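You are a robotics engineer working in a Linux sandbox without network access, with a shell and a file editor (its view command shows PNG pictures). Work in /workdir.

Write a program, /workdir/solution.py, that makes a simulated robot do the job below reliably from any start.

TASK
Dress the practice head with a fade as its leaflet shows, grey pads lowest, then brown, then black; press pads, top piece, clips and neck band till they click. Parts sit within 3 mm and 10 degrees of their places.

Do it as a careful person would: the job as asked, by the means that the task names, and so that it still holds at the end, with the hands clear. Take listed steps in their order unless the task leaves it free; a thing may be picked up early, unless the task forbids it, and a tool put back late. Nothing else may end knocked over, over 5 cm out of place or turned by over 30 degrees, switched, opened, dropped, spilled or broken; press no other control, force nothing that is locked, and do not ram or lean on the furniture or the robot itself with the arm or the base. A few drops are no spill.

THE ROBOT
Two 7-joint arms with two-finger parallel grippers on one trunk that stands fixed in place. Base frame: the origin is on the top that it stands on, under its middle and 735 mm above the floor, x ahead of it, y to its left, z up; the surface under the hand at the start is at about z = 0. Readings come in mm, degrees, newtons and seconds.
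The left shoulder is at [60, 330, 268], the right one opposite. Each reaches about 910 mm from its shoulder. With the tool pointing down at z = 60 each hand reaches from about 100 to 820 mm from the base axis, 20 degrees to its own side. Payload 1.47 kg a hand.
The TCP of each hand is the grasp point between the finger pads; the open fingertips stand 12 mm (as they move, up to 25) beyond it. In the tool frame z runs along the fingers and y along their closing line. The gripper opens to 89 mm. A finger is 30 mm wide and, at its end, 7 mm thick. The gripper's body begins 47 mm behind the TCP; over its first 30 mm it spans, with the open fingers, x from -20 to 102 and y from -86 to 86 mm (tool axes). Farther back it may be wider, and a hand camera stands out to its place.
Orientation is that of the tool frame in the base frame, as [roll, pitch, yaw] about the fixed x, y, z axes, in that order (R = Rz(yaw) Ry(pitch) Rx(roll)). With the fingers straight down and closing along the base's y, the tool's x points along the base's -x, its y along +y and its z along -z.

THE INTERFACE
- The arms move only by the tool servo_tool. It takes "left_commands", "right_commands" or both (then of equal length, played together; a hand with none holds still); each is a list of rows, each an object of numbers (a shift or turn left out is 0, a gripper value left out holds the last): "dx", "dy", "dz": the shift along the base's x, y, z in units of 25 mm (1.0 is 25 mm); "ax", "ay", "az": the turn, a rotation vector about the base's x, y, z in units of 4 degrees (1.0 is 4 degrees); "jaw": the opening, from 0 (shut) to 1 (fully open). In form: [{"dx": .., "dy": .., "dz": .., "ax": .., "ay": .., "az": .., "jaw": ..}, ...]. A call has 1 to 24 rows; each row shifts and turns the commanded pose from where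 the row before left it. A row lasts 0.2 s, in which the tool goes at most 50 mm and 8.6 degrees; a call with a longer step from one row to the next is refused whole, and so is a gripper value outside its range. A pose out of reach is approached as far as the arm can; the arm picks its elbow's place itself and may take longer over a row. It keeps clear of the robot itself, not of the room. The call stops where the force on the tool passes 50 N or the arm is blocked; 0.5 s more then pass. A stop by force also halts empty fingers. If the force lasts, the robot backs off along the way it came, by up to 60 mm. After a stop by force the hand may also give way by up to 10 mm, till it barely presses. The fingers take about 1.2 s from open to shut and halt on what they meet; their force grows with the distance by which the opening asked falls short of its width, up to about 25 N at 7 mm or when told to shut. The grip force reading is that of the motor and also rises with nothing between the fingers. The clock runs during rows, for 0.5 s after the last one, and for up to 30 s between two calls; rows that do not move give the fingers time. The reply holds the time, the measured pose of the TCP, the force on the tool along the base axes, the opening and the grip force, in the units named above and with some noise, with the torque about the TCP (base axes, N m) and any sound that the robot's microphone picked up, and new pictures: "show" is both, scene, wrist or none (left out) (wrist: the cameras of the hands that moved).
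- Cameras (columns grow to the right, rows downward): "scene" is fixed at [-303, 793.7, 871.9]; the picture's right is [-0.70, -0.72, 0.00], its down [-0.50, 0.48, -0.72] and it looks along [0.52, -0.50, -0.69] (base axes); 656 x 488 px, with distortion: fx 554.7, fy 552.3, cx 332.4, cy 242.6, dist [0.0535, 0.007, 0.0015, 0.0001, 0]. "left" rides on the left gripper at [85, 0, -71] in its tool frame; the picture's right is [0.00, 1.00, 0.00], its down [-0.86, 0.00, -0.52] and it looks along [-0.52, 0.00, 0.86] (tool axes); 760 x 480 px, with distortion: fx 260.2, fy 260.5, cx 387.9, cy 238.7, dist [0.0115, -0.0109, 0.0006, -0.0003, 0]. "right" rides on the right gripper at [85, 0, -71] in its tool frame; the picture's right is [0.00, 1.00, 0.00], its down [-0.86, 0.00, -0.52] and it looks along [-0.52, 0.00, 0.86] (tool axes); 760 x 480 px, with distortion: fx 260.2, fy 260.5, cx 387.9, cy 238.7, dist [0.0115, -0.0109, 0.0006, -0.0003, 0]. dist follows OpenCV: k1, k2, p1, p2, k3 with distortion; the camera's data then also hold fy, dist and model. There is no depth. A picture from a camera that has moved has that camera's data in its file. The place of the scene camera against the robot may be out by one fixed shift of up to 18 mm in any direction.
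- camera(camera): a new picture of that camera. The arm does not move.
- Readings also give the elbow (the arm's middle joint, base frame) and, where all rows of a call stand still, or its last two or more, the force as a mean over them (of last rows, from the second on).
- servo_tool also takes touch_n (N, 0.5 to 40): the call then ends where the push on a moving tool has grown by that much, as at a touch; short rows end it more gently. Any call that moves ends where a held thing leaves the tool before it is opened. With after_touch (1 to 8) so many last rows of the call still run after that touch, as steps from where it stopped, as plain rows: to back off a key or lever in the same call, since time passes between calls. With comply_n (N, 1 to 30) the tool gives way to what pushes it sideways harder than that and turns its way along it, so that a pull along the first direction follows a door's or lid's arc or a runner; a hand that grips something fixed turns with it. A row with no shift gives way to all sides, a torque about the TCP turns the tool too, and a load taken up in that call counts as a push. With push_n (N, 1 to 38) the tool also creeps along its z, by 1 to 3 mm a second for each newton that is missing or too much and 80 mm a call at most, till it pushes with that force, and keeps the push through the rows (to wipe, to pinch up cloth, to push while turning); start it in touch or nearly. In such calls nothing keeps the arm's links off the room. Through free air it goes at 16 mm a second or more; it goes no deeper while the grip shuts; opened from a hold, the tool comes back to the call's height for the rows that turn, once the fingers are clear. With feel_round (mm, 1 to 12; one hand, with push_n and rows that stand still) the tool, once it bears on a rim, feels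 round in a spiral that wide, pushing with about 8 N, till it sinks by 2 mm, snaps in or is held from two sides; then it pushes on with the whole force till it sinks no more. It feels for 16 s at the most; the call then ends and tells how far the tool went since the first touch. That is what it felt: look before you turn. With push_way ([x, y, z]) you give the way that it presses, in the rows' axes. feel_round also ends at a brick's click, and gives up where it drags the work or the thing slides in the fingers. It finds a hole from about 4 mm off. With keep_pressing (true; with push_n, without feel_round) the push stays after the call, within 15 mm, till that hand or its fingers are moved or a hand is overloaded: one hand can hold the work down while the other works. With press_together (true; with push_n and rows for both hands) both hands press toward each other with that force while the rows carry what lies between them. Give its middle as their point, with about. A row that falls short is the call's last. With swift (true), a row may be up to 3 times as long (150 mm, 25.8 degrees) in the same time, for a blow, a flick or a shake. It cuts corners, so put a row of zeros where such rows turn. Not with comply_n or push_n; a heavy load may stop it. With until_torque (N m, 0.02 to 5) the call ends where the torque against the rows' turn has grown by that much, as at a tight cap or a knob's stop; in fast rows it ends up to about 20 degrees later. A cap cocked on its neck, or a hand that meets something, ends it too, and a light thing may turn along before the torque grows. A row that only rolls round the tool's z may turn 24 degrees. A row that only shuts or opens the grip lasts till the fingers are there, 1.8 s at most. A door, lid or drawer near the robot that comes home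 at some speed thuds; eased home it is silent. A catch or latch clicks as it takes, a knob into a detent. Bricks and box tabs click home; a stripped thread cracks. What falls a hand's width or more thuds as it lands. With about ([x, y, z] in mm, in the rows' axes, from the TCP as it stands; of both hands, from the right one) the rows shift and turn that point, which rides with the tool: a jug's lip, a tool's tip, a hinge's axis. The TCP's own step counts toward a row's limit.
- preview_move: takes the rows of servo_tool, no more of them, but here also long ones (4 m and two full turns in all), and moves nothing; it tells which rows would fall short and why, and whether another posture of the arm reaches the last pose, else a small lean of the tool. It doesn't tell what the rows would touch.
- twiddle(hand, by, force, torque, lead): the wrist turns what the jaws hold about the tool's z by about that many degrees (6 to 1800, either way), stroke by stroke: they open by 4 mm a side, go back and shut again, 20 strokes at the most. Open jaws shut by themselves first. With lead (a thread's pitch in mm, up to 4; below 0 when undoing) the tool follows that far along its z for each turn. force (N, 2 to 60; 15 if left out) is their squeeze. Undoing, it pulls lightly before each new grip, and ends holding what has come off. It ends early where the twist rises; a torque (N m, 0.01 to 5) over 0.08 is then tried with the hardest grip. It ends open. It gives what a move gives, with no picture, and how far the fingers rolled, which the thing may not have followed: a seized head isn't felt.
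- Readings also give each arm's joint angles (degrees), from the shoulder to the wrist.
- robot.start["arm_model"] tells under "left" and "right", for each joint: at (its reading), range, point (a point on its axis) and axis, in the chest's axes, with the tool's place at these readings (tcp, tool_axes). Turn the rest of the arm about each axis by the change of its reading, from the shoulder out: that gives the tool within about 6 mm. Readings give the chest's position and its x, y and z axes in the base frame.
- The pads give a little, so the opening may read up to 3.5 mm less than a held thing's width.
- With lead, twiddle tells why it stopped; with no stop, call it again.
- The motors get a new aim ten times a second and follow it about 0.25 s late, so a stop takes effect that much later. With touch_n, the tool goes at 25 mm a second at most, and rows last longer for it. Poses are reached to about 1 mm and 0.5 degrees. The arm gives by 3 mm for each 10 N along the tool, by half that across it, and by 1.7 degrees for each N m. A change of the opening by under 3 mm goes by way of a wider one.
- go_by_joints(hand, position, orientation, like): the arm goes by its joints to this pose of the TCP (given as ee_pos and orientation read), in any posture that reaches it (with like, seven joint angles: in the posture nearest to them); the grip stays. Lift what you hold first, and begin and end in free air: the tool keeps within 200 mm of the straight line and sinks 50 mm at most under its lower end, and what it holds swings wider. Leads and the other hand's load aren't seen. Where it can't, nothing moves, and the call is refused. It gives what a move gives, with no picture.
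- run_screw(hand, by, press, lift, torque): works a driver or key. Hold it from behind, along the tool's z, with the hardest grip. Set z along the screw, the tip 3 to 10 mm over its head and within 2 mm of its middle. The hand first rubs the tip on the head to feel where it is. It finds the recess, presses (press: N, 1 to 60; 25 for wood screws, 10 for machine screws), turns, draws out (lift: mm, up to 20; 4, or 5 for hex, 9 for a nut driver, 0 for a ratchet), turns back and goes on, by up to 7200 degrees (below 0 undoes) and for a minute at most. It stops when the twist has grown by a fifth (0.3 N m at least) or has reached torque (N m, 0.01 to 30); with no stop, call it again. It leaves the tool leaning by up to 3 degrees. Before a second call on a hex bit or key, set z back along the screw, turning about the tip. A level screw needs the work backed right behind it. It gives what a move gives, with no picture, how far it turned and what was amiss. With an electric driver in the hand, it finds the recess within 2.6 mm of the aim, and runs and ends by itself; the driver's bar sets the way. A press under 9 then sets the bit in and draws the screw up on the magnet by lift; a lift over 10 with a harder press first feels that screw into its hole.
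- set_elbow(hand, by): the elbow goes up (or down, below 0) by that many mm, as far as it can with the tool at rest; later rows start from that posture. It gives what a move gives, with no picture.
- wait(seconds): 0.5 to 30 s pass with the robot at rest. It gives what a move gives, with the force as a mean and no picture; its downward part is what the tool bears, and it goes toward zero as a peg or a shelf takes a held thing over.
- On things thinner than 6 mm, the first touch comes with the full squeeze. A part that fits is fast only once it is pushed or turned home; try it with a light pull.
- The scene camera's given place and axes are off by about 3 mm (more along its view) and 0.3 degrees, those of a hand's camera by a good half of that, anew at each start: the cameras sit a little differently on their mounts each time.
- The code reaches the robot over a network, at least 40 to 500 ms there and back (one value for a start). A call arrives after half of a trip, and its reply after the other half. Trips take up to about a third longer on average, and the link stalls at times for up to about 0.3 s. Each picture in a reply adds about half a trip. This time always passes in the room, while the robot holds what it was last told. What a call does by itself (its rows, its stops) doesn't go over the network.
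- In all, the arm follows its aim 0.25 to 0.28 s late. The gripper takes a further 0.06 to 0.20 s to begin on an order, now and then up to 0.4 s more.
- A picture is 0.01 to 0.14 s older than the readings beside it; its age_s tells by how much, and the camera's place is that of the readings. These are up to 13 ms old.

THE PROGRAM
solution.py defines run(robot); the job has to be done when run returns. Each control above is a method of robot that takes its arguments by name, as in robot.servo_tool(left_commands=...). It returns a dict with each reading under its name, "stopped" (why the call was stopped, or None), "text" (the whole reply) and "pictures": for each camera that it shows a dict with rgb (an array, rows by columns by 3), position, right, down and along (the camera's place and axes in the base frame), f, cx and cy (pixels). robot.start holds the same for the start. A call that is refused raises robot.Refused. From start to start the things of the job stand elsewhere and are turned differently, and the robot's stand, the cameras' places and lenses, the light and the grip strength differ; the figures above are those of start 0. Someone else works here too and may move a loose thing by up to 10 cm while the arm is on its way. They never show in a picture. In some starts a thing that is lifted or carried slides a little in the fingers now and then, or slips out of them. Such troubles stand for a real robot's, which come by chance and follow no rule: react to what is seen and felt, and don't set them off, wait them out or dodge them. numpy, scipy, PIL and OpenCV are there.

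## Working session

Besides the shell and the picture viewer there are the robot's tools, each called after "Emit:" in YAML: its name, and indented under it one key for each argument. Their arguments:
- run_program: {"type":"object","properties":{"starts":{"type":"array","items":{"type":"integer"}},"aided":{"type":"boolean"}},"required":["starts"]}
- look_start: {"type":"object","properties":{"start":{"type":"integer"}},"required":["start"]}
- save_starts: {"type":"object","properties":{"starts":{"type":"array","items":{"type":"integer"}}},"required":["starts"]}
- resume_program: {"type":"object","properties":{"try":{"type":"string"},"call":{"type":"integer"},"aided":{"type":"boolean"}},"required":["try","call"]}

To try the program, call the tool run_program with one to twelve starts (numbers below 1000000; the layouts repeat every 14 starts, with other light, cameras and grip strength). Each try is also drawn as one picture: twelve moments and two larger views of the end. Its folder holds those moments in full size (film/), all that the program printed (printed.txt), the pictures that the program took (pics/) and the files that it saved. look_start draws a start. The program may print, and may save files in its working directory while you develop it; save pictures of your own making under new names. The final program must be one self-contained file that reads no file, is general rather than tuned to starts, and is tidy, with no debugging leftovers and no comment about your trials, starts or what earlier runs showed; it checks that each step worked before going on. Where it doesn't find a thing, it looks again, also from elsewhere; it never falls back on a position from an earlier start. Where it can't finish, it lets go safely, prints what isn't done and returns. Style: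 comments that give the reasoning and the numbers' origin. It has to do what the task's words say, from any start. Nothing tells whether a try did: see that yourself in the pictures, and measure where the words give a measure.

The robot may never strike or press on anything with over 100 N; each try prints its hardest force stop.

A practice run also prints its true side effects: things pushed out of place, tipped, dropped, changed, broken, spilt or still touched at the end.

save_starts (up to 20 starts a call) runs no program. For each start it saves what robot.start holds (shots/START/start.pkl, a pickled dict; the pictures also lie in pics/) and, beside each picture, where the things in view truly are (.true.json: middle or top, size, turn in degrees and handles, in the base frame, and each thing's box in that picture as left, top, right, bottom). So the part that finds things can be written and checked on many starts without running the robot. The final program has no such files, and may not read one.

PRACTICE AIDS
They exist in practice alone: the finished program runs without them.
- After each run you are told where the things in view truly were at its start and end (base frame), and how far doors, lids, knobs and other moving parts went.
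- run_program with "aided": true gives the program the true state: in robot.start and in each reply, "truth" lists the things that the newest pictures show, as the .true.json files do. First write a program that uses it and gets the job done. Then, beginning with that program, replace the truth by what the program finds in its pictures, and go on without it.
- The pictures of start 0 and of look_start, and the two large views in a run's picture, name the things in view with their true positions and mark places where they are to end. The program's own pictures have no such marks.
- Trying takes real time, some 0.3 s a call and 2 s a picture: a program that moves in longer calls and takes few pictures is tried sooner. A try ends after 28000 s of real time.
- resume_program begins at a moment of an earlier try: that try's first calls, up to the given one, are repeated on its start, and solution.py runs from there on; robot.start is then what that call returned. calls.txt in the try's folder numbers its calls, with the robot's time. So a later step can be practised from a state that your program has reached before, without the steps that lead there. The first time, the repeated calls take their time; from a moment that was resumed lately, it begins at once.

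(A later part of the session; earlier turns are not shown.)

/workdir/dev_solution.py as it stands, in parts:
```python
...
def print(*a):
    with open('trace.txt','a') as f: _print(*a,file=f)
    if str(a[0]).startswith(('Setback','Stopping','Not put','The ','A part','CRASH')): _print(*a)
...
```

Emit:
run_program:
  starts: [77,79,80,81,82,83,84,85,88,89,91,92]

```text
start 77: the program ran to its end; ended at 1254 s after 641 calls; force stops 0; side effects: none; picture: runs/034_start77/film.png
truly, at the start (base frame, mm): stubble pad middle [350.0, -33.0, 7.0], turned 141.0 degrees; stubble pad middle [274.0, 86.0, 7.0], turned -130.0 degrees; stubble pad middle [412.0, -438.0, 7.0], turned 72.0 degrees; short hair pad middle [100.0, 16.0, 10.0], turned -1.0 degrees; short hair pad middle [564.0, -174.0, 10.0], turned 27.0 degrees; short hair pad middle [205.0, -315.0, 10.0], turned 30.0 degrees; long hair pad middle [240.0, 225.0, 11.0], turned -106.0 degrees; long hair pad middle [377.0, 73.0, 11.0], turned -103.0 degrees; long hair pad middle [222.0, -417.0, 11.0], turned -112.0 degrees; top hair piece middle [483.0, -39.0, 24.0], turned -92.0 degrees; orange claw clip middle [218.0, -498.0, 15.0], turned -41.0 degrees; pink claw clip middle [318.0, -495.0, 15.0], turned 93.0 degrees; neck band middle [363.0, -353.0, 28.0], turned -7.0 degrees
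truly, at the end (base frame, mm): stubble pad middle [312.0, -205.0, 178.0], turned -73.0 degrees; stubble pad middle [312.0, -105.0, 178.0], turned -106.0 degrees; stubble pad middle [305.0, -155.0, 194.0], turned -90.0 degrees; short hair pad middle [348.0, -98.0, 203.0], turned 73.0 degrees; short hair pad middle [348.0, -212.0, 203.0], turned -72.0 degrees; short hair pad middle [340.0, -155.0, 221.0], turned 90.0 degrees; long hair pad middle [392.0, -103.0, 213.0], turned -107.0 degrees; long hair pad middle [392.0, -206.0, 213.0], turned -73.0 degrees; long hair pad middle [386.0, -155.0, 230.0], turned -90.0 degrees; top hair piece middle [450.0, -155.0, 192.0], turned -91.0 degrees; orange claw clip middle [458.0, -135.0, 227.0], turned -90.0 degrees; pink claw clip middle [457.0, -175.0, 227.0], turned -92.0 degrees; neck band middle [266.0, -155.0, 117.0], turned 90.0 degrees
Setback: the brown pad didn't snap.
Setback: no hand can get at the brown pad.
Setback: the brown pad is no longer where it was.
Setback: the brown pad is no longer where it was.
Setback: the black pad slipped out of the fingers.
Setback: the top piece slipped out of the fingers.
The head is dressed.

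start 79: the program ran to its end; ended at 958 s after 489 calls; force stops 0; side effects: none; picture: runs/034_start79/film.png
truly, at the start (base frame, mm): stubble pad middle [224.0, 391.0, 7.0], turned -32.0 degrees; stubble pad middle [368.0, 364.0, 7.0], turned -36.0 degrees; stubble pad middle [565.0, 95.0, 7.0], turned 167.0 degrees; short hair pad middle [73.0, 188.0, 10.0], turned -107.0 degrees; short hair pad middle [310.0, 110.0, 10.0], turned -57.0 degrees; short hair pad middle [220.0, -99.0, 10.0], turned 161.0 degrees; long hair pad middle [235.0, 238.0, 11.0], turned -88.0 degrees; long hair pad middle [335.0, 266.0, 11.0], turned -70.0 degrees; long hair pad middle [376.0, -148.0, 11.0], turned -44.0 degrees; top hair piece middle [483.0, 223.0, 24.0], turned -104.0 degrees; orange claw clip middle [461.0, 108.0, 15.0], turned -111.0 degrees; pink claw clip middle [537.0, 16.0, 15.0], turned 141.0 degrees; neck band middle [330.0, -436.0, 28.0], turned 136.0 degrees
truly, at the end (base frame, mm): stubble pad middle [312.0, -55.0, 178.0], turned -73.0 degrees; stubble pad middle [312.0, 45.0, 178.0], turned -106.0 degrees; stubble pad middle [305.0, -5.0, 194.0], turned -90.0 degrees; short hair pad middle [348.0, 52.0, 203.0], turned -105.0 degrees; short hair pad middle [348.0, -62.0, 203.0], turned -75.0 degrees; short hair pad middle [340.0, -5.0, 221.0], turned 90.0 degrees; long hair pad middle [386.0, -5.0, 230.0], turned -89.0 degrees; long hair pad middle [392.0, 47.0, 213.0], turned -106.0 degrees; long hair pad middle [392.0, -56.0, 213.0], turned -73.0 degrees; top hair piece middle [450.0, -5.0, 192.0], turned -90.0 degrees; orange claw clip middle [458.0, 15.0, 227.0], turned 90.0 degrees; pink claw clip middle [458.0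, -25.0, 227.0], turned -90.0 degrees; neck band middle [266.0, -5.0, 117.0], turned -90.0 degrees
Setback: the grey pad is no longer where it was.
Setback: the grey pad didn't show clearly where it was expected.
The head is dressed.

start 80: the program ran to its end; ended at 1062 s after 478 calls; force stops 0; side effects: none; picture: runs/034_start80/film.png
truly, at the start (base frame, mm): stubble pad middle [170.0, -133.0, 7.0], turned -69.0 degrees; stubble pad middle [423.0, 349.0, 7.0], turned 141.0 degrees; stubble pad middle [377.0, -198.0, 7.0], turned -123.0 degrees; short hair pad middle [197.0, 48.0, 10.0], turned 172.0 degrees; short hair pad middle [529.0, 20.0, 10.0], turned -34.0 degrees; short hair pad middle [147.0, -253.0, 10.0], turned -1.0 degrees; long hair pad middle [271.0, 297.0, 11.0], turned -78.0 degrees; long hair pad middle [292.0, 144.0, 11.0], turned -111.0 degrees; long hair pad middle [292.0, -195.0, 11.0], turned -109.0 degrees; top hair piece middle [485.0, 197.0, 24.0], turned -96.0 degrees; orange claw clip middle [411.0, -344.0, 15.0], turned -165.0 degrees; pink claw clip middle [349.0, -373.0, 15.0], turned 43.0 degrees; neck band middle [233.0, -484.0, 28.0], turned -134.0 degrees
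truly, at the end (base frame, mm): stubble pad middle [305.0, -55.0, 194.0], turned -90.0 degrees; stubble pad middle [312.0, -5.0, 178.0], turned -106.0 degrees; stubble pad middle [312.0, -105.0, 178.0], turned -74.0 degrees; short hair pad middle [348.0, 2.0, 203.0], turned 74.0 degrees; short hair pad middle [340.0, -55.0, 221.0], turned -90.0 degrees; short hair pad middle [348.0, -112.0, 203.0], turned -73.0 degrees; long hair pad middle [386.0, -55.0, 230.0], turned -89.0 degrees; long hair pad middle [392.0, -3.0, 213.0], turned -107.0 degrees; long hair pad middle [392.0, -106.0, 213.0], turned -73.0 degrees; top hair piece middle [450.0, -55.0, 192.0], turned -90.0 degrees; orange claw clip middle [458.0, -35.0, 227.0], turned -90.0 degrees; pink claw clip middle [458.0, -75.0, 227.0], turned -90.0 degrees; neck band middle [266.0, -55.0, 117.0], turned 90.0 degrees
Setback: the fingers didn't get hold of the brown pad.
The head is dressed.

start 81: the program ran to its end; ended at 1170 s after 567 calls; force stops 0; side effects: none; picture: runs/034_start81/film.png
truly, at the start (base frame, mm): stubble pad middle [250.0, 336.0, 7.0], turned 146.0 degrees; stubble pad middle [99.0, -3.0, 7.0], turned -118.0 degrees; stubble pad middle [201.0, -472.0, 7.0], turned -69.0 degrees; short hair pad middle [361.0, 309.0, 10.0], turned -78.0 degrees; short hair pad middle [100.0, 87.0, 10.0], turned -81.0 degrees; short hair pad middle [302.0, -486.0, 10.0], turned -89.0 degrees; long hair pad middle [213.0, 207.0, 11.0], turned -95.0 degrees; long hair pad middle [218.0, 9.0, 11.0], turned -104.0 degrees; long hair pad middle [222.0, -373.0, 11.0], turned -87.0 degrees; top hair piece middle [501.0, 115.0, 24.0], turned -61.0 degrees; orange claw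 clip middle [404.0, -433.0, 15.0], turned 103.0 degrees; pink claw clip middle [335.0, -225.0, 15.0], turned -162.0 degrees; neck band middle [371.0, -368.0, 28.0], turned -175.0 degrees
truly, at the end (base frame, mm): stubble pad middle [262.0, -155.0, 178.0], turned -74.0 degrees; stubble pad middle [255.0, -105.0, 194.0], turned -90.0 degrees; stubble pad middle [262.0, -55.0, 178.0], turned -106.0 degrees; short hair pad middle [298.0, -48.0, 203.0], turned -106.0 degrees; short hair pad middle [290.0, -105.0, 221.0], turned -90.0 degrees; short hair pad middle [298.0, -162.0, 203.0], turned -73.0 degrees; long hair pad middle [342.0, -53.0, 213.0], turned -105.0 degrees; long hair pad middle [342.0, -157.0, 213.0], turned -74.0 degrees; long hair pad middle [336.0, -105.0, 230.0], turned -90.0 degrees; top hair piece middle [400.0, -105.0, 192.0], turned -90.0 degrees; orange claw clip middle [408.0, -85.0, 227.0], turned -90.0 degrees; pink claw clip middle [408.0, -125.0, 227.0], turned 90.0 degrees; neck band middle [216.0, -105.0, 117.0], turned -90.0 degrees
Setback: the grey pad slipped out of the fingers.
Setback: the grey pad has slid too deep into the fingers.
Setback: the grey pad didn't show clearly where it was expected.
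Setback: the grey pad didn't show clearly where it was expected.
Setback: the grey pad didn't show clearly where it was expected.
Setback: the grey pad didn't show clearly where it was expected.
Setback: the grey pad didn't show clearly where it was expected.
Setback: the fingers didn't get hold of the grey pad.
Setback: the fingers didn't get hold of the grey pad.
The head is dressed.

start 82: the program ran to its end; ended at 1176 s after 510 calls; force stops 0; side effects: none; picture: runs/034_start82/film.png
truly, at the start (base frame, mm): stubble pad middle [79.0, 235.0, 7.0], turned 53.0 degrees; stubble pad middle [435.0, 352.0, 7.0], turned 32.0 degrees; stubble pad middle [209.0, 111.0, 7.0], turned -19.0 degrees; short hair pad middle [352.0, 179.0, 10.0], turned -116.0 degrees; short hair pad middle [606.0, 9.0, 10.0], turned 166.0 degrees; short hair pad middle [116.0, -100.0, 10.0], turned -63.0 degrees; long hair pad middle [278.0, 297.0, 11.0], turned -99.0 degrees; long hair pad middle [309.0, 72.0, 11.0], turned -121.0 degrees; long hair pad middle [219.0, -310.0, 11.0], turned -49.0 degrees; top hair piece middle [504.0, 208.0, 24.0], turned -83.0 degrees; orange claw clip middle [393.0, -349.0, 15.0], turned -171.0 degrees; pink claw clip middle [150.0, -199.0, 15.0], turned -111.0 degrees; neck band middle [342.0, -303.0, 28.0], turned 87.0 degrees
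truly, at the end (base frame, mm): stubble pad middle [312.0, -105.0, 178.0], turned -73.0 degrees; stubble pad middle [305.0, -55.0, 194.0], turned -90.0 degrees; stubble pad middle [312.0, -5.0, 178.0], turned -106.0 degrees; short hair pad middle [348.0, 2.0, 203.0], turned -106.0 degrees; short hair pad middle [348.0, -112.0, 203.0], turned -74.0 degrees; short hair pad middle [340.0, -55.0, 221.0], turned -90.0 degrees; long hair pad middle [392.0, -3.0, 213.0], turned -106.0 degrees; long hair pad middle [392.0, -106.0, 213.0], turned -74.0 degrees; long hair pad middle [386.0, -55.0, 230.0], turned -89.0 degrees; top hair piece middle [450.0, -55.0, 192.0], turned -90.0 degrees; orange claw clip middle [458.0, -35.0, 227.0], turned 90.0 degrees; pink claw clip middle [458.0, -75.0, 227.0], turned 90.0 degrees; neck band middle [266.0, -55.0, 117.0], turned 90.0 degrees
Setback: the grey pad slipped out of the fingers.
Setback: the black pad touched something above the table.
The head is dressed.

start 83: the program ran to its end; ended at 915 s after 454 calls; force stops 0; side effects: none; picture: runs/034_start83/film.png
truly, at the start (base frame, mm): stubble pad middle [161.0, 236.0, 7.0], turned 70.0 degrees; stubble pad middle [301.0, 440.0, 7.0], turned -6.0 degrees; stubble pad middle [157.0, -60.0, 7.0], turned -129.0 degrees; short hair pad middle [52.0, 204.0, 10.0], turned 144.0 degrees; short hair pad middle [274.0, 182.0, 10.0], turned 65.0 degrees; short hair pad middle [373.0, -309.0, 10.0], turned 146.0 degrees; long hair pad middle [236.0, 325.0, 11.0], turned -83.0 degrees; long hair pad middle [366.0, 187.0, 11.0], turned -101.0 degrees; long hair pad middle [253.0, -198.0, 11.0], turned -96.0 degrees; top hair piece middle [484.0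, 217.0, 24.0], turned -80.0 degrees; orange claw clip middle [111.0, -198.0, 15.0], turned 39.0 degrees; pink claw clip middle [194.0, -282.0, 15.0], turned -18.0 degrees; neck band middle [334.0, -104.0, 28.0], turned -71.0 degrees
truly, at the end (base frame, mm): stubble pad middle [312.0, -5.0, 178.0], turned -74.0 degrees; stubble pad middle [312.0, 95.0, 178.0], turned -106.0 degrees; stubble pad middle [305.0, 45.0, 194.0], turned -90.0 degrees; short hair pad middle [348.0, -12.0, 203.0], turned -74.0 degrees; short hair pad middle [348.0, 102.0, 203.0], turned -106.0 degrees; short hair pad middle [340.0, 45.0, 221.0], turned -90.0 degrees; long hair pad middle [386.0, 45.0, 230.0], turned -90.0 degrees; long hair pad middle [392.0, -7.0, 213.0], turned -73.0 degrees; long hair pad middle [392.0, 97.0, 213.0], turned -107.0 degrees; top hair piece middle [450.0, 45.0, 192.0], turned -90.0 degrees; orange claw clip middle [458.0, 65.0, 227.0], turned 90.0 degrees; pink claw clip middle [458.0, 25.0, 227.0], turned 90.0 degrees; neck band middle [266.0, 45.0, 117.0], turned -90.0 degrees
Setback: the pink clip didn't show clearly where it was expected.
The head is dressed.

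start 84: the program ran to its end; ended at 1006 s after 493 calls; force stops 0; side effects: none; picture: runs/034_start84/film.png
truly, at the start (base frame, mm): stubble pad middle [248.0, 390.0, 7.0], turned 170.0 degrees; stubble pad middle [187.0, 598.0, 7.0], turned -143.0 degrees; stubble pad middle [451.0, -235.0, 7.0], turned -28.0 degrees; short hair pad middle [271.0, 250.0, 10.0], turned 158.0 degrees; short hair pad middle [364.0, 538.0, 10.0], turned 25.0 degrees; short hair pad middle [373.0, -22.0, 10.0], turned -154.0 degrees; long hair pad middle [135.0, 475.0, 11.0], turned -55.0 degrees; long hair pad middle [335.0, 421.0, 11.0], turned -106.0 degrees; long hair pad middle [122.0, -56.0, 11.0], turned -84.0 degrees; top hair piece middle [493.0, 365.0, 24.0], turned -105.0 degrees; orange claw clip middle [351.0, -125.0, 15.0], turned 6.0 degrees; pink claw clip middle [214.0, 34.0, 15.0], turned -72.0 degrees; neck band middle [256.0, -229.0, 28.0], turned 18.0 degrees
truly, at the end (base frame, mm): stubble pad middle [312.0, 195.0, 178.0], turned -106.0 degrees; stubble pad middle [312.0, 95.0, 178.0], turned -74.0 degrees; stubble pad middle [305.0, 145.0, 194.0], turned -90.0 degrees; short hair pad middle [348.0, 88.0, 203.0], turned -73.0 degrees; short hair pad middle [348.0, 202.0, 203.0], turned 74.0 degrees; short hair pad middle [340.0, 145.0, 221.0], turned -89.0 degrees; long hair pad middle [392.0, 93.0, 213.0], turned -73.0 degrees; long hair pad middle [392.0, 197.0, 213.0], turned -107.0 degrees; long hair pad middle [386.0, 145.0, 230.0], turned -89.0 degrees; top hair piece middle [450.0, 145.0, 192.0], turned -90.0 degrees; orange claw clip middle [458.0, 165.0, 227.0], turned 90.0 degrees; pink claw clip middle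 [458.0, 125.0, 227.0], turned -90.0 degrees; neck band middle [266.0, 145.0, 117.0], turned -90.0 degrees
Setback: the neck band slipped out of the fingers.
The head is dressed.

start 85: the program ran to its end; ended at 852 s after 440 calls; force stops 0; side effects: none; picture: runs/034_start85/film.png
truly, at the start (base frame, mm): stubble pad middle [77.0, 528.0, 7.0], turned -11.0 degrees; stubble pad middle [28.0, 636.0, 7.0], turned -161.0 degrees; stubble pad middle [402.0, 238.0, 7.0], turned -172.0 degrees; short hair pad middle [413.0, 845.0, 10.0], turned 95.0 degrees; short hair pad middle [254.0, 595.0, 10.0], turned 118.0 degrees; short hair pad middle [319.0, 323.0, 10.0], turned 17.0 degrees; long hair pad middle [256.0, 833.0, 11.0], turned -66.0 degrees; long hair pad middle [342.0, 700.0, 11.0], turned -124.0 degrees; long hair pad middle [292.0, 137.0, 11.0], turned -99.0 degrees; top hair piece middle [472.0, 556.0, 24.0], turned -81.0 degrees; orange claw clip middle [428.0, 314.0, 15.0], turned 116.0 degrees; pink claw clip middle [408.0, 163.0, 15.0], turned 35.0 degrees; neck band middle [132.0, 158.0, 28.0], turned 147.0 degrees; practice head leaflet middle [581.0, 112.0, 133.0], turned -93.0 degrees; clipper motor middle [340.0, -177.0, 9.0], turned -98.0 degrees
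truly, at the end (base frame, mm): stubble pad middle [305.0, 445.0, 194.0], turned -90.0 degrees; stubble pad middle [311.0, 495.0, 178.0], turned -106.0 degrees; stubble pad middle [311.0, 395.0, 178.0], turned -74.0 degrees; short hair pad middle [340.0, 445.0, 221.0], turned -89.0 degrees; short hair pad middle [347.0, 502.0, 203.0], turned 75.0 degrees; short hair pad middle [347.0, 388.0, 203.0], turned 106.0 degrees; long hair pad middle [385.0, 445.0, 230.0], turned -89.0 degrees; long hair pad middle [392.0, 497.0, 213.0], turned -106.0 degrees; long hair pad middle [392.0, 394.0, 213.0], turned -73.0 degrees; top hair piece middle [450.0, 445.0, 192.0], turned -90.0 degrees; orange claw clip middle [457.0, 465.0, 227.0], turned 90.0 degrees; pink claw clip middle [458.0, 425.0, 227.0], turned -90.0 degrees; neck band middle [265.0, 445.0, 117.0], turned -90.0 degrees
Setback: the fingers didn't get hold of the brown pad.
Setback: the brown pad slipped out of the fingers.
The head is dressed.

start 88: the program ran to its end; ended at 54 s after 21 calls; force stops 0; side effects: none; picture: runs/034_start88/film.png
truly, at the start (base frame, mm): stubble pad middle [357.0, 202.0, 7.0], turned 10.0 degrees; stubble pad middle [544.0, -67.0, 7.0], turned -140.0 degrees; stubble pad middle [35.0, -179.0, 7.0], turned 49.0 degrees; short hair pad middle [26.0, 104.0, 10.0], turned -142.0 degrees; short hair pad middle [251.0, 85.0, 10.0], turned 61.0 degrees; short hair pad middle [214.0, -273.0, 10.0], turned -62.0 degrees; long hair pad middle [194.0, 276.0, 11.0], turned -100.0 degrees; long hair pad middle [357.0, 38.0, 11.0], turned -129.0 degrees; long hair pad middle [170.0, -378.0, 11.0], turned -97.0 degrees; top hair piece middle [487.0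, 135.0, 24.0], turned -92.0 degrees; orange claw clip middle [468.0, -59.0, 15.0], turned 170.0 degrees; pink claw clip middle [251.0, -414.0, 15.0], turned -61.0 degrees; neck band middle [338.0, -256.0, 28.0], turned -51.0 degrees
truly, at the end (base frame, mm): stubble pad middle [357.0, 202.0, 7.0], turned 10.0 degrees; stubble pad middle [544.0, -67.0, 7.0], turned -140.0 degrees; stubble pad middle [35.0, -179.0, 7.0], turned 49.0 degrees; short hair pad middle [26.0, 104.0, 10.0], turned -142.0 degrees; short hair pad middle [251.0, 85.0, 10.0], turned 61.0 degrees; short hair pad middle [214.0, -273.0, 10.0], turned -62.0 degrees; long hair pad middle [194.0, 276.0, 11.0], turned -100.0 degrees; long hair pad middle [357.0, 38.0, 11.0], turned -129.0 degrees; long hair pad middle [170.0, -378.0, 11.0], turned -97.0 degrees; top hair piece middle [487.0, 135.0, 24.0], turned -92.0 degrees; orange claw clip middle [468.0, -59.0, 15.0], turned 170.0 degrees; pink claw clip middle [251.0, -414.0, 15.0], turned -61.0 degrees; neck band middle [338.0, -256.0, 28.0], turned -51.0 degrees
Stopping: the head isn't to be seen.
Not put on: grey pad, grey pad, grey pad, brown pad, brown pad, brown pad, black pad, black pad, black pad, top piece, orange clip, pink clip, neck band.

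start 89: the program ran to its end; ended at 1466 s after 673 calls; force stops 0; side effects: none; picture: runs/034_start89/film.png
truly, at the start (base frame, mm): stubble pad middle [160.0, -283.0, 7.0], turned -157.0 degrees; stubble pad middle [467.0, 173.0, 7.0], turned -76.0 degrees; stubble pad middle [119.0, -113.0, 7.0], turned 107.0 degrees; short hair pad middle [88.0, 94.0, 10.0], turned 145.0 degrees; short hair pad middle [282.0, 67.0, 10.0], turned 158.0 degrees; short hair pad middle [330.0, -543.0, 10.0], turned -55.0 degrees; long hair pad middle [241.0, 231.0, 11.0], turned -74.0 degrees; long hair pad middle [370.0, 110.0, 11.0], turned -79.0 degrees; long hair pad middle [354.0, -426.0, 11.0], turned -65.0 degrees; top hair piece middle [578.0, -29.0, 24.0], turned -92.0 degrees; orange claw clip middle [256.0, -473.0, 15.0], turned 132.0 degrees; pink claw clip middle [337.0, -265.0, 15.0], turned 129.0 degrees; neck band middle [149.0, -519.0, 28.0], turned 127.0 degrees
truly, at the end (base frame, mm): stubble pad middle [102.0, -296.0, 7.0], turned -155.0 degrees; stubble pad middle [305.0, -155.0, 194.0], turned -90.0 degrees; short hair pad middle [88.0, 94.0, 10.0], turned 145.0 degrees; short hair pad middle [282.0, 67.0, 10.0], turned 158.0 degrees; short hair pad middle [330.0, -543.0, 10.0], turned -55.0 degrees; long hair pad middle [241.0, 231.0, 11.0], turned -74.0 degrees; long hair pad middle [370.0, 110.0, 11.0], turned -79.0 degrees; long hair pad middle [354.0, -426.0, 11.0], turned -65.0 degrees; top hair piece middle [578.0, -29.0, 24.0], turned -92.0 degrees; orange claw clip middle [256.0, -473.0, 15.0], turned 132.0 degrees; pink claw clip middle [337.0, -265.0, 15.0], turned 129.0 degrees; neck band middle [149.0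, -519.0, 28.0], turned 127.0 degrees
Setback: the grey pad didn't show clearly where it was expected.
Setback: the fingers didn't get hold of the grey pad.
Setback: the grey pad didn't show clearly where it was expected.
Setback: no grey pad is to be seen.
Setback: the grey pad didn't show clearly where it was expected.
Setback: no hand can get at the grey pad.
Setback: no hand can get at the grey pad.
Setback: no hand can get at the grey pad.
Setback: no hand can get at the grey pad.
Setback: no grey pad is to be seen.
Setback: the grey pad didn't show clearly where it was expected.
Setback: no hand can get at the grey pad.
Setback: no hand can get at the grey pad.
Setback: the grey pad didn't show clearly where it was expected.
Setback: no hand can get at the grey pad.
Setback: no grey pad is to be seen.
Setback: no hand can get at the grey pad.
Setback: no grey pad is to be seen.
Setback: no hand can get at the grey pad.
Setback: no hand can get at the grey pad.
Setback: no hand can get at the grey pad.
Stopping: too many setbacks.
Not put on: grey pad, brown pad, brown pad, brown pad, black pad, black pad, black pad, top piece, orange clip, pink clip, neck band.

start 91: the program ran to its end; ended at 1088 s after 483 calls; force stops 0; side effects: none; picture: runs/034_start91/film.png
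truly, at the start (base frame, mm): stubble pad middle [350.0, -33.0, 7.0], turned 141.0 degrees; stubble pad middle [274.0, 86.0, 7.0], turned -130.0 degrees; stubble pad middle [412.0, -438.0, 7.0], turned 72.0 degrees; short hair pad middle [100.0, 16.0, 10.0], turned -1.0 degrees; short hair pad middle [564.0, -174.0, 10.0], turned 27.0 degrees; short hair pad middle [205.0, -315.0, 10.0], turned 30.0 degrees; long hair pad middle [240.0, 225.0, 11.0], turned -106.0 degrees; long hair pad middle [377.0, 73.0, 11.0], turned -103.0 degrees; long hair pad middle [222.0, -417.0, 11.0], turned -112.0 degrees; top hair piece middle [483.0, -39.0, 24.0], turned -92.0 degrees; orange claw clip middle [218.0, -498.0, 15.0], turned -41.0 degrees; pink claw clip middle [318.0, -495.0, 15.0], turned 93.0 degrees; neck band middle [363.0, -353.0, 28.0], turned -7.0 degrees
truly, at the end (base frame, mm): stubble pad middle [312.0, -205.0, 178.0], turned -74.0 degrees; stubble pad middle [312.0, -105.0, 178.0], turned -107.0 degrees; stubble pad middle [305.0, -155.0, 194.0], turned -90.0 degrees; short hair pad middle [348.0, -98.0, 203.0], turned 74.0 degrees; short hair pad middle [348.0, -212.0, 203.0], turned 106.0 degrees; short hair pad middle [340.0, -155.0, 221.0], turned 89.0 degrees; long hair pad middle [386.0, -155.0, 230.0], turned -89.0 degrees; long hair pad middle [392.0, -103.0, 213.0], turned -105.0 degrees; long hair pad middle [392.0, -206.0, 213.0], turned -73.0 degrees; top hair piece middle [450.0, -155.0, 192.0], turned -90.0 degrees; orange claw clip middle [458.0, -135.0, 227.0], turned -90.0 degrees; pink claw clip middle [458.0, -175.0, 227.0], turned -91.0 degrees; neck band middle [266.0, -155.0, 117.0], turned 90.0 degrees
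Setback: the grey pad is no longer where it was.
Setback: the grey pad didn't show clearly where it was expected.
Setback: the grey pad didn't find its place.
The head is dressed.

start 92: the program ran to its end; ended at 990 s after 480 calls; force stops 0; side effects: none; picture: runs/034_start92/film.png
truly, at the start (base frame, mm): stubble pad middle [154.0, 46.0, 7.0], turned 153.0 degrees; stubble pad middle [401.0, 378.0, 7.0], turned -163.0 degrees; stubble pad middle [325.0, -454.0, 7.0], turned -23.0 degrees; short hair pad middle [117.0, 213.0, 10.0], turned -151.0 degrees; short hair pad middle [358.0, 65.0, 10.0], turned -110.0 degrees; short hair pad middle [285.0, -310.0, 10.0], turned 155.0 degrees; long hair pad middle [278.0, 217.0, 11.0], turned -80.0 degrees; long hair pad middle [360.0, 201.0, 11.0], turned -90.0 degrees; long hair pad middle [197.0, -196.0, 11.0], turned -58.0 degrees; top hair piece middle [488.0, 196.0, 24.0], turned -56.0 degrees; orange claw clip middle [435.0, -400.0, 15.0], turned -147.0 degrees; pink claw clip middle [75.0, -224.0, 15.0], turned 134.0 degrees; neck band middle [319.0, -194.0, 28.0], turned 168.0 degrees; practice head leaflet middle [584.0, -231.0, 133.0], turned -90.0 degrees
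truly, at the end (base frame, mm): stubble pad middle [312.0, -5.0, 178.0], turned -106.0 degrees; stubble pad middle [305.0, -55.0, 194.0], turned -90.0 degrees; stubble pad middle [312.0, -105.0, 178.0], turned -74.0 degrees; short hair pad middle [340.0, -55.0, 221.0], turned -90.0 degrees; short hair pad middle [348.0, -112.0, 203.0], turned -74.0 degrees; short hair pad middle [348.0, 2.0, 203.0], turned -107.0 degrees; long hair pad middle [392.0, -3.0, 213.0], turned -106.0 degrees; long hair pad middle [392.0, -107.0, 213.0], turned -74.0 degrees; long hair pad middle [386.0, -55.0, 230.0], turned -89.0 degrees; top hair piece middle [450.0, -55.0, 192.0], turned -90.0 degrees; orange claw clip middle [458.0, -35.0, 227.0], turned -90.0 degrees; pink claw clip middle [458.0, -75.0, 227.0], turned -90.0 degrees; neck band middle [266.0, -55.0, 117.0], turned 90.0 degrees
Setback: the fingers didn't get hold of the grey pad.
The head is dressed.
```

```bash
cd /workdir && ls runs/034_start88/pics; cat runs/034_start88/calls.txt | tr '\n' ';'; python3 - <<'E'
import glob
from PIL import Image
fs=sorted(glob.glob('runs/034_start88/pics/*.png'))
print(fs)
W=Image.new('RGB',(1520,480*((len(fs)+1)//2)))
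for i,f in enumerate(fs): W.paste(Image.open(f),((i%2)*760,(i//2)*480))
W.save('v/a.jpg',quality=88)
E
cat dev.py
```

```text
000_left.json
000_left.png
000_right.json
000_right.png
000_scene.json
000_scene.png
007_left.json
007_left.png
015_right.json
015_right.png
022_left.json
022_left.png
027_right.json
027_right.png
1 4.2 s go_by_joints;2 7.3 s go_by_joints;3 11.6 s go_by_joints;4 12.4 s servo_tool;5 12.4 s camera;6 16.7 s go_by_joints;7 18.9 s go_by_joints;8 21.9 s go_by_joints;9 24.9 s go_by_joints;10 25.7 s servo_tool;11 25.8 s camera;12 30.7 s go_by_joints;13 33.1 s go_by_joints;14 35.9 s go_by_joints;15 36.7 s servo_tool;16 36.8 s camera;17 43.3 s go_by_joints;18 45.9 s go_by_joints;19 46.7 s servo_tool;20 46.8 s camera;21 53.8 s go_by_joints;['runs/034_start88/pics/000_left.png', 'runs/034_start88/pics/000_right.png', 'runs/034_start88/pics/000_scene.png', 'runs/034_start88/pics/007_left.png', 'runs/034_start88/pics/015_right.png', 'runs/034_start88/pics/022_left.png', 'runs/034_start88/pics/027_right.png']
from devlib import *
import pickle,time,geo
from scipy.optimize import least_squares
np.set_printoptions(precision=2,suppress=True,linewidth=200)
def outline_ix(view,W,spacing=2.):
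    """outline with linear weights on flattened corners"""
    # trick: recover (piece,a,b,share) by tagging
    flat=view.project(W); origin,far=flat.min((0,1))-3,flat.max((0,1))+3; zoom=4.
    mask=np.zeros(np.ceil((far-origin)*zoom).astype(int)[::-1],np.uint8); edges=[]
    for index,corners in enumerate(flat):
        hull=cv2.convexHull(corners.astype(np.float32),returnPoints=False).ravel()
        cv2.fillConvexPoly(mask,np.round((corners[hull]-origin)*zoom).astype(np.int32),1)
        edges.append(np.c_[np.full(len(hull),index),hull,np.roll(hull,-1)])
    piece,a,b=np.concatenate(edges).T; way=flat[piece,b]-flat[piece,a]; ends=np.cumsum(norm(way,axis=1)); marks=np.arange(spacing/2,ends[-1],spacing); edge=np.searchsorted(ends,marks)
    piece,a,b,way=piece[edge],a[edge],b[edge],way[edge]; length=norm(way,axis=1,keepdims=True); share=1-(ends[edge]-marks)[:,None]/length; normals=way[:,::-1]*[1,-1]/length
    beyond=np.round((flat[piece,a]+share*way-origin)*zoom+1.8*normals).astype(int); free=mask[beyond[:,1],beyond[:,0]]==0
    piece,a,b,share=piece[free],a[free],b[free],share[free]
    return (lambda W:W[piece,a]*(1-share)+W[piece,b]*share),normals[free]
def shapefit(V,model,x,find,spread,Ls=(7,5,4,3,3,3)):
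    """model(x,i)->world pieces for view i"""
    x=np.array(x,float); x0=x.copy()
    for L in Ls:
        O=[]
        for i,v in enumerate(V):
            W=model(x,i); g,n=outline_ix(v,W); uv=v.project(g(W)); t=find(v,uv,n,L); ok=np.isfinite(t)&(sample(v.own_hand(),uv[None],1)[0]==0); O.append((i,v,g,ok,uv+n*t[:,None],n))
        res=lambda d:np.concatenate([((v.project(g(model(x0+d,i)))-q)*n).sum(1)[ok] for i,v,g,ok,q,n in O])
        x=x0+adjust(res,x-x0,np.array(spread,float),L/6)
    print(x,'med',np.median(abs(res(x-x0))).round(2)); return x,O
def crop(v,pts,extra=None,sz=420,gamma=.6,margin=20,text=None):
    c=(pts.min(0)+pts.max(0))/2; S=sz/(np.ptp(pts,axis=0).max()+margin)
    M=np.array([[S,0,sz/2-c[0]*S],[0,S,sz/2-c[1]*S]]); im=cv2.warpAffine(v.rgb[...,::-1].copy(),M,(sz,sz),flags=cv2.INTER_CUBIC); im=(255*(im.clip(0,255)/255)**gamma).astype(np.uint8)
    for u in pts: cv2.circle(im,tuple(np.round(M@[*u,1]).astype(int).tolist()),1 if sz>250 else 0,(0,0,255),-1)
    if extra is not None:
        for u in extra: cv2.circle(im,tuple(np.round(M@[*u,1]).astype(int).tolist()),0,(0,255,0),-1)
    if text: cv2.putText(im,text,(3,12),0,.4,(0,255,255),1)
    return im
def sheet(ims,cols=4,out='v/a.jpg'):
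    ims=list(ims)
    while len(ims)%cols: ims.append(ims[0]*0)
    cv2.imwrite(out,np.vstack([np.hstack(ims[i:i+cols]) for i in range(0,len(ims),cols)]))
def cells(G): return np.array([G[i:i+2,j:j+2].reshape(8,3) for i in range(G.shape[0]-1) for j in range(G.shape[1]-1)])
NAMES={'stubble pad':'grey','short hair pad':'brown','long hair pad':'black','top hair piece':'top','orange claw clip':'orange','pink claw clip':'pink','neck band':'band'}
def truth_part(t):
    k=KINDS[NAMES[t['name']]]; p=turn('z',t['yaw'])@k.lying; c=carry(p,(k.low+k.high)/2)
    return Part(k,shift(t['centre'][0]-c[0],t['centre'][1]-c[1])@p)
def mkview(P,skew=None):
    v=View(P,P['skew'] if skew is None else skew,P['gap']); v.P=P; return v
CENTRE={'grey':(0,-1.9,2.4),'brown':(0,0,4.6),'black':(0,1.9,7),'top':(0,17.4,4.6),'orange':(0,0,1.7),'pink':(0,0,1.7),'band':(0,0,-23.6)}
def truth_part(t):
    k=KINDS[NAMES[t['name']]]; p=turn('z',t['yaw'])@k.lying; c=carry(p,CENTRE[k.name])
    return Part(k,shift(t['centre'][0]-c[0],t['centre'][1]-c[1])@p)
def arms_of(s,gap=88):
    out=[]
    for h in HANDS:
        a=Arm(s,h); c,r=a.balls(np.array(s[h+'_joint angles'])*a.sign,hand_balls(gap)); out.append(np.c_[c[0],r])
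    return out
def err(p,truth):
    T=[truth_part(t) for t in truth if NAMES.get(t['name'])==p.kind.name]
    if not T: return np.full(3,999.)
    t=min(T,key=lambda t:norm(t.pose[:3,3]-p.pose[:3,3])); e=carry(inverse(t.pose),p.pose[:3,3]); a=wrap(heading(p.pose)-heading(t.pose))
    if p.kind.symmetric: a=wrap(2*a)/2
    return np.r_[e[:2],a]
import glob
def run_dir(n): return glob.glob('/workdir/runs/%03d_start%s'%(int(str(n).split('.')[0]),(str(n)+'.*').split('.')[1]))[0]
def views(n,only=''):
    d=run_dir(n); out={}
    for P in pickle.load(open(d+'/log.pkl','rb')):
        if re.search(only,P['name']):
            P['rgb']=cv2.imread(f"{d}/{P['name']}.png")[...,::-1].copy(); v=View(P,P['skew'],P['gap'],P['arms']); v.P=P; v.tag=P['name']; out[P['name']]=v
    return out
def room_of(v):
    r=Room(); r.head,r.leaflet=v.P['head'],v.P['leaflet']; r.parts=[Part(ALL[n],p) for n,p in v.P['parts']]; r.fallen=v.P.get('fallen',{}); r.wanted={s.kind for s in STEPS[v.P['step']:]}; return r
def drawn(u,kind,pose,sz=250,text=None,margin=20):
    return crop(u,u.project(carry(pose,outline(u,kind.pieces,pose,3)[0])),sz=sz,text=text or u.tag,margin=margin)
def planners(v,k=0):
    s=pickle.load(open(f'/workdir/shots/{k}/start.pkl','rb')); room=room_of(v); H=[Planner(s,n,room) for n in HANDS]; H[0].other,H[1].other=H[1],H[0]
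    for h,q in zip(H,v.P['joints']): h.joints=q; h.head=room.head; h.gap=88
    return room,H
def tkind(t):
    n=NAMES[t['name']]; a=t.get('tilt',0)
    if a<30: return KINDS[n]
    K=[k for k in OVERTURNED if k.name==n and abs(np.degrees(np.arccos((k.lying@k.turned)[2,2].clip(-1,1)))-a)<15]
    return K[0] if K else None
def kname(k): return k.name+{1:'',0:'/side',-1:'/over'}[round(k.turned[2,2])]+'T'*bool(k.lying[2,2]<.9) if k else 'odd'
def judge(p,truth):
    c=carry(p.pose@p.kind.turned,CENTRE[p.kind.name]); T=[t for t in truth if t['name'] in NAMES]
    if not T: return None,999,0
    t=min(T,key=lambda t:norm((t['centre']-c)[:2])); return tkind(t),norm((t['centre']-c)[:2]),t
ALL={kname(k):k for k in [*KINDS.values(),*OVERTURNED]}
```

View /workdir/v/a.jpg

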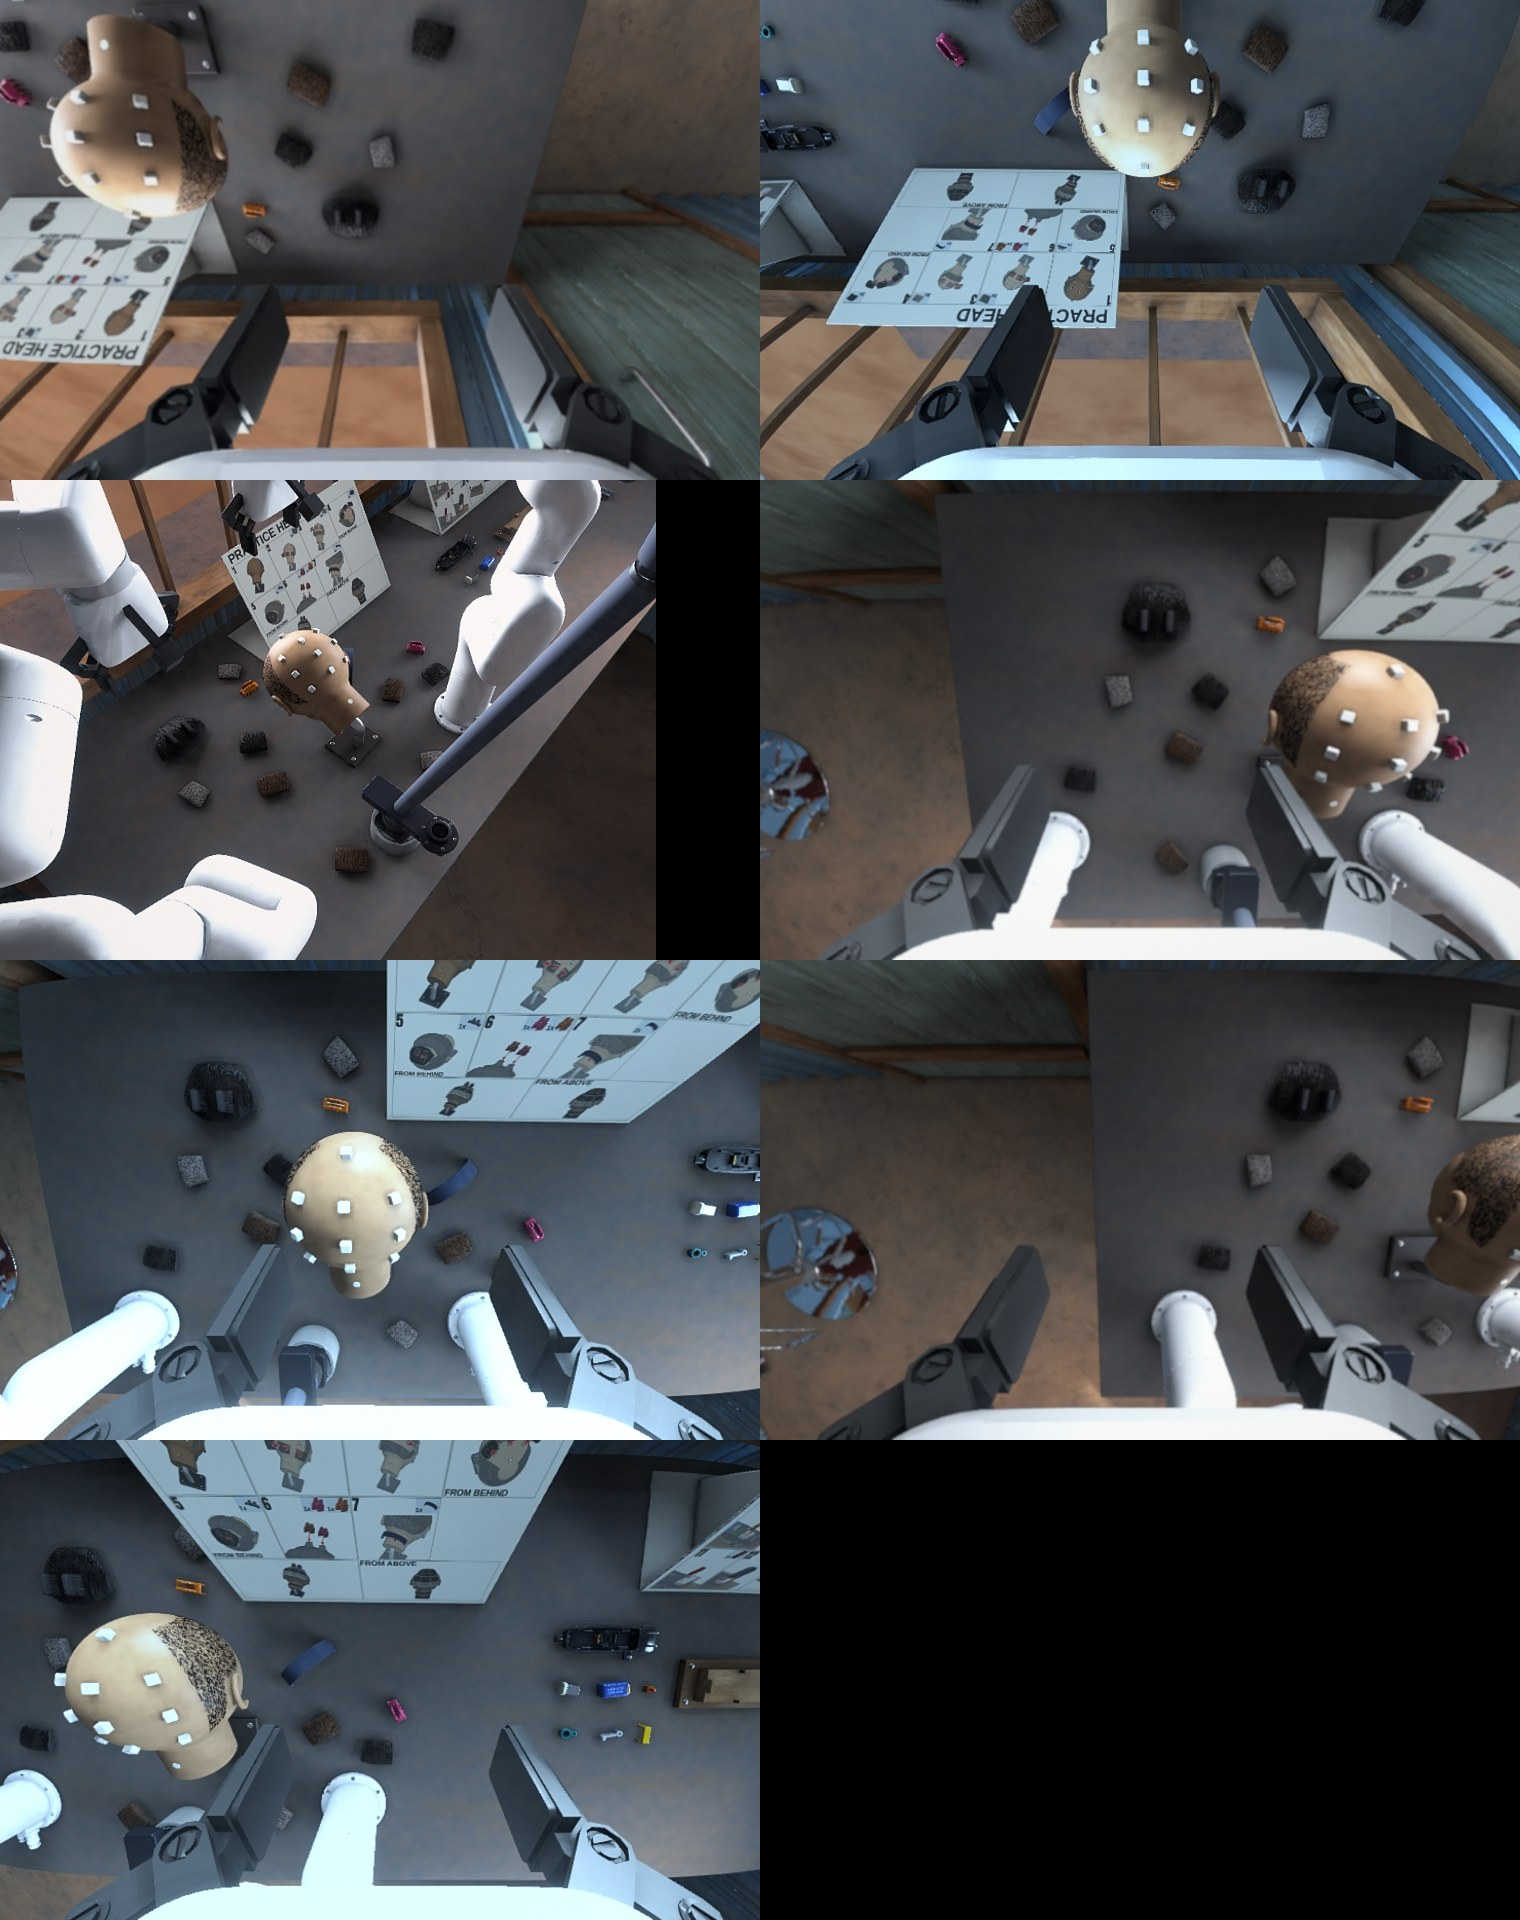

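Emit:
save_starts:
  starts: [88,1001,1002,1003,1004,1005,1006,1007,1008,1009,1010,1011,1012,1013,1014,1015,1016,1017,1018,1019]

```text
shots/88: start.pkl, pics/000_scene.true.json, pics/000_right.true.json, pics/000_left.true.json
shots/1001: start.pkl, pics/000_scene.true.json, pics/000_right.true.json, pics/000_left.true.json
shots/1002: start.pkl, pics/000_scene.true.json, pics/000_right.true.json, pics/000_left.true.json
shots/1003: start.pkl, pics/000_scene.true.json, pics/000_right.true.json, pics/000_left.true.json
shots/1004: start.pkl, pics/000_scene.true.json, pics/000_right.true.json, pics/000_left.true.json
shots/1005: start.pkl, pics/000_scene.true.json, pics/000_right.true.json, pics/000_left.true.json
shots/1006: start.pkl, pics/000_scene.true.json, pics/000_right.true.json, pics/000_left.true.json
shots/1007: start.pkl, pics/000_scene.true.json, pics/000_right.true.json, pics/000_left.true.json
shots/1008: start.pkl, pics/000_scene.true.json, pics/000_right.true.json, pics/000_left.true.json
shots/1009: start.pkl, pics/000_scene.true.json, pics/000_right.true.json, pics/000_left.true.json
shots/1010: start.pkl, pics/000_scene.true.json, pics/000_right.true.json, pics/000_left.true.json
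shots/1011: start.pkl, pics/000_scene.true.json, pics/000_right.true.json, pics/000_left.true.json
shots/1012: start.pkl, pics/000_scene.true.json, pics/000_right.true.json, pics/000_left.true.json
shots/1013: start.pkl, pics/000_scene.true.json, pics/000_right.true.json, pics/000_left.true.json
shots/1014: start.pkl, pics/000_scene.true.json, pics/000_right.true.json, pics/000_left.true.json
shots/1015: start.pkl, pics/000_scene.true.json, pics/000_right.true.json, pics/000_left.true.json
shots/1016: start.pkl, pics/000_scene.true.json, pics/000_right.true.json, pics/000_left.true.json
shots/1017: start.pkl, pics/000_scene.true.json, pics/000_right.true.json, pics/000_left.true.json
shots/1018: start.pkl, pics/000_scene.true.json, pics/000_right.true.json, pics/000_left.true.json
shots/1019: start.pkl, pics/000_scene.true.json, pics/000_right.true.json, pics/000_left.true.json
```

```bash
cd /workdir; ls shots | tr '\n' ' '; nproc; cat t_all.py; cat t_det.py | head -40
```

```text
0 1 10 1001 1002 1003 1004 1005 1006 1007 1008 1009 1010 1011 1012 1013 1014 1015 1016 1017 1018 1019 11 12 13 2 3 4 5 6 7 8 88 9 2
from dev import *
import sys
ims=[]; n_ok=collections.Counter(); tt=[]
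for r in sys.argv[2:]:
  for n,v in views(r,sys.argv[1]).items():
    if v.P['gap']<25 or (v.P['hold'] and r[:2]!='12') or not v.P['truth'] or v.P['head'] is None: continue
    room=room_of(v); room.fallen=set(KINDS); t0=time.time(); P=Sight(v,room).parts(); tt.append(time.time()-t0)
    for p in P:
        k,e,t=judge(p,v.P['truth']); d=norm(p.place-v.place); ob=np.degrees(np.arccos(v.place[2]/norm(p.place*[1,1,0]-v.place)))
        if d>380: continue
        ok=bool(k is p.kind and e<8)
        n_ok[kname(p.kind),ok]+=1
        if (not ok and (k is not p.kind or d<260)) or k.upright is not k or k.name in TUFTS: print(r,n,kname(p.kind),'' if ok else 'BAD '+kname(k),'e %.1f d %d ob %d'%(e,d,ob),' '.join('%s %.2f/%.2f/%.2f'%(kname(m.kind),m.overlap,m.fit,m.lead) for m in p.rivals))
        if not ok: ims.append(drawn(v,p.kind,p.pose,text=r+n[:6]+kname(p.kind)))
print(sorted(n_ok.items()),np.mean(tt))
if ims: sheet(ims[:18],6)
from dev import *
import sys
H=pickle.load(open('heads.pkl','rb')); LF=pickle.load(open('leaflets.pkl','rb')); ims=[]; E={}
def one(tag,v,room,truth):
    t=time.time(); S=Sight(v,room); t1=time.time()-t
    im=(255*(v.rgb[...,::-1]/255)**.7*(.45+.55*S.open[...,None])).astype(np.uint8).copy(); anybad=False
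    for p in S.parts():
        kind=p.kind; e=err(p,truth); bad=norm(e[:2])>9 or abs(e[2])>12; anybad|=bad
        if bad: print(tag,kind.name,p.pose[:2,3].round(),e.round(),'ov %.2f fit %.2f lead %.2f d %d tr %.2f'%(p.overlap,p.fit,p.lead,norm(p.pose[:3,3]-v.place),p.trust))
        else: E.setdefault(kind.name,[]).append([p.overlap,p.fit,p.lead,p.trust,norm(e[:2]),abs(e[2])])
        c,_=cv2.findContours(v.shadow(carry(p.pose,kind.pieces),1),cv2.RETR_LIST,cv2.CHAIN_APPROX_NONE); cv2.drawContours(im,c,-1,(0,0,255) if bad else (0,255,0),1)
    if anybad: ims.append(im)
    return t1,time.time()-t
if sys.argv[1]=='r':
    L=geo.load('runs/009_start0'); s=pickle.load(open(f'shots/0/start.pkl','rb')); A=arms_of(s); room=Room(); room.head=H[0][0]; room.leaflet=LF[0]
    for n,P in L.items():
        if n.startswith('cal') or n.endswith('pre'):
            v=mkview(P); v.arms=np.r_[A[0][:8],A[1][:8]]; t=one(n,v,room,H[0][1])
else:
  for k in map(int,sys.argv[1:]):
    s=pickle.load(open(f'shots/{k}/start.pkl','rb')); room=Room(); room.head=H[k][0]; room.leaflet=LF[k]; A=arms_of(s); got=set()
    for i,h in enumerate(HANDS):
        v=View(s['pictures'][h],gap=88); v.arms=np.r_[A[i][:len(ARM_BALLS)-3],A[1-i]]; t=one(f'{k}{h}',v,room,H[k][1])
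print(t)
for n,e in E.items(): print(n,len(e),np.percentile(e,10,axis=0),np.median(e,0))
sheet(ims[:6],2)
```

Emit:
save_starts:
  starts: [1020,1021,1022,1023,1024,1025,1026,1027,1028,1029,1030,1031,1032,1033,1034,1035,1036,1037,1038,1039]

```text
shots/1020: start.pkl, pics/000_scene.true.json, pics/000_right.true.json, pics/000_left.true.json
shots/1021: start.pkl, pics/000_scene.true.json, pics/000_right.true.json, pics/000_left.true.json
shots/1022: start.pkl, pics/000_scene.true.json, pics/000_right.true.json, pics/000_left.true.json
shots/1023: start.pkl, pics/000_scene.true.json, pics/000_right.true.json, pics/000_left.true.json
shots/1024: start.pkl, pics/000_scene.true.json, pics/000_right.true.json, pics/000_left.true.json
shots/1025: start.pkl, pics/000_scene.true.json, pics/000_right.true.json, pics/000_left.true.json
shots/1026: start.pkl, pics/000_scene.true.json, pics/000_right.true.json, pics/000_left.true.json
shots/1027: start.pkl, pics/000_scene.true.json, pics/000_right.true.json, pics/000_left.true.json
shots/1028: start.pkl, pics/000_scene.true.json, pics/000_right.true.json, pics/000_left.true.json
shots/1029: start.pkl, pics/000_scene.true.json, pics/000_right.true.json, pics/000_left.true.json
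shots/1030: start.pkl, pics/000_scene.true.json, pics/000_right.true.json, pics/000_left.true.json
shots/1031: start.pkl, pics/000_scene.true.json, pics/000_right.true.json, pics/000_left.true.json
shots/1032: start.pkl, pics/000_scene.true.json, pics/000_right.true.json, pics/000_left.true.json
shots/1033: start.pkl, pics/000_scene.true.json, pics/000_right.true.json, pics/000_left.true.json
shots/1034: start.pkl, pics/000_scene.true.json, pics/000_right.true.json, pics/000_left.true.json
shots/1035: start.pkl, pics/000_scene.true.json, pics/000_right.true.json, pics/000_left.true.json
shots/1036: start.pkl, pics/000_scene.true.json, pics/000_right.true.json, pics/000_left.true.json
shots/1037: start.pkl, pics/000_scene.true.json, pics/000_right.true.json, pics/000_left.true.json
shots/1038: start.pkl, pics/000_scene.true.json, pics/000_right.true.json, pics/000_left.true.json
shots/1039: start.pkl, pics/000_scene.true.json, pics/000_right.true.json, pics/000_left.true.json
```

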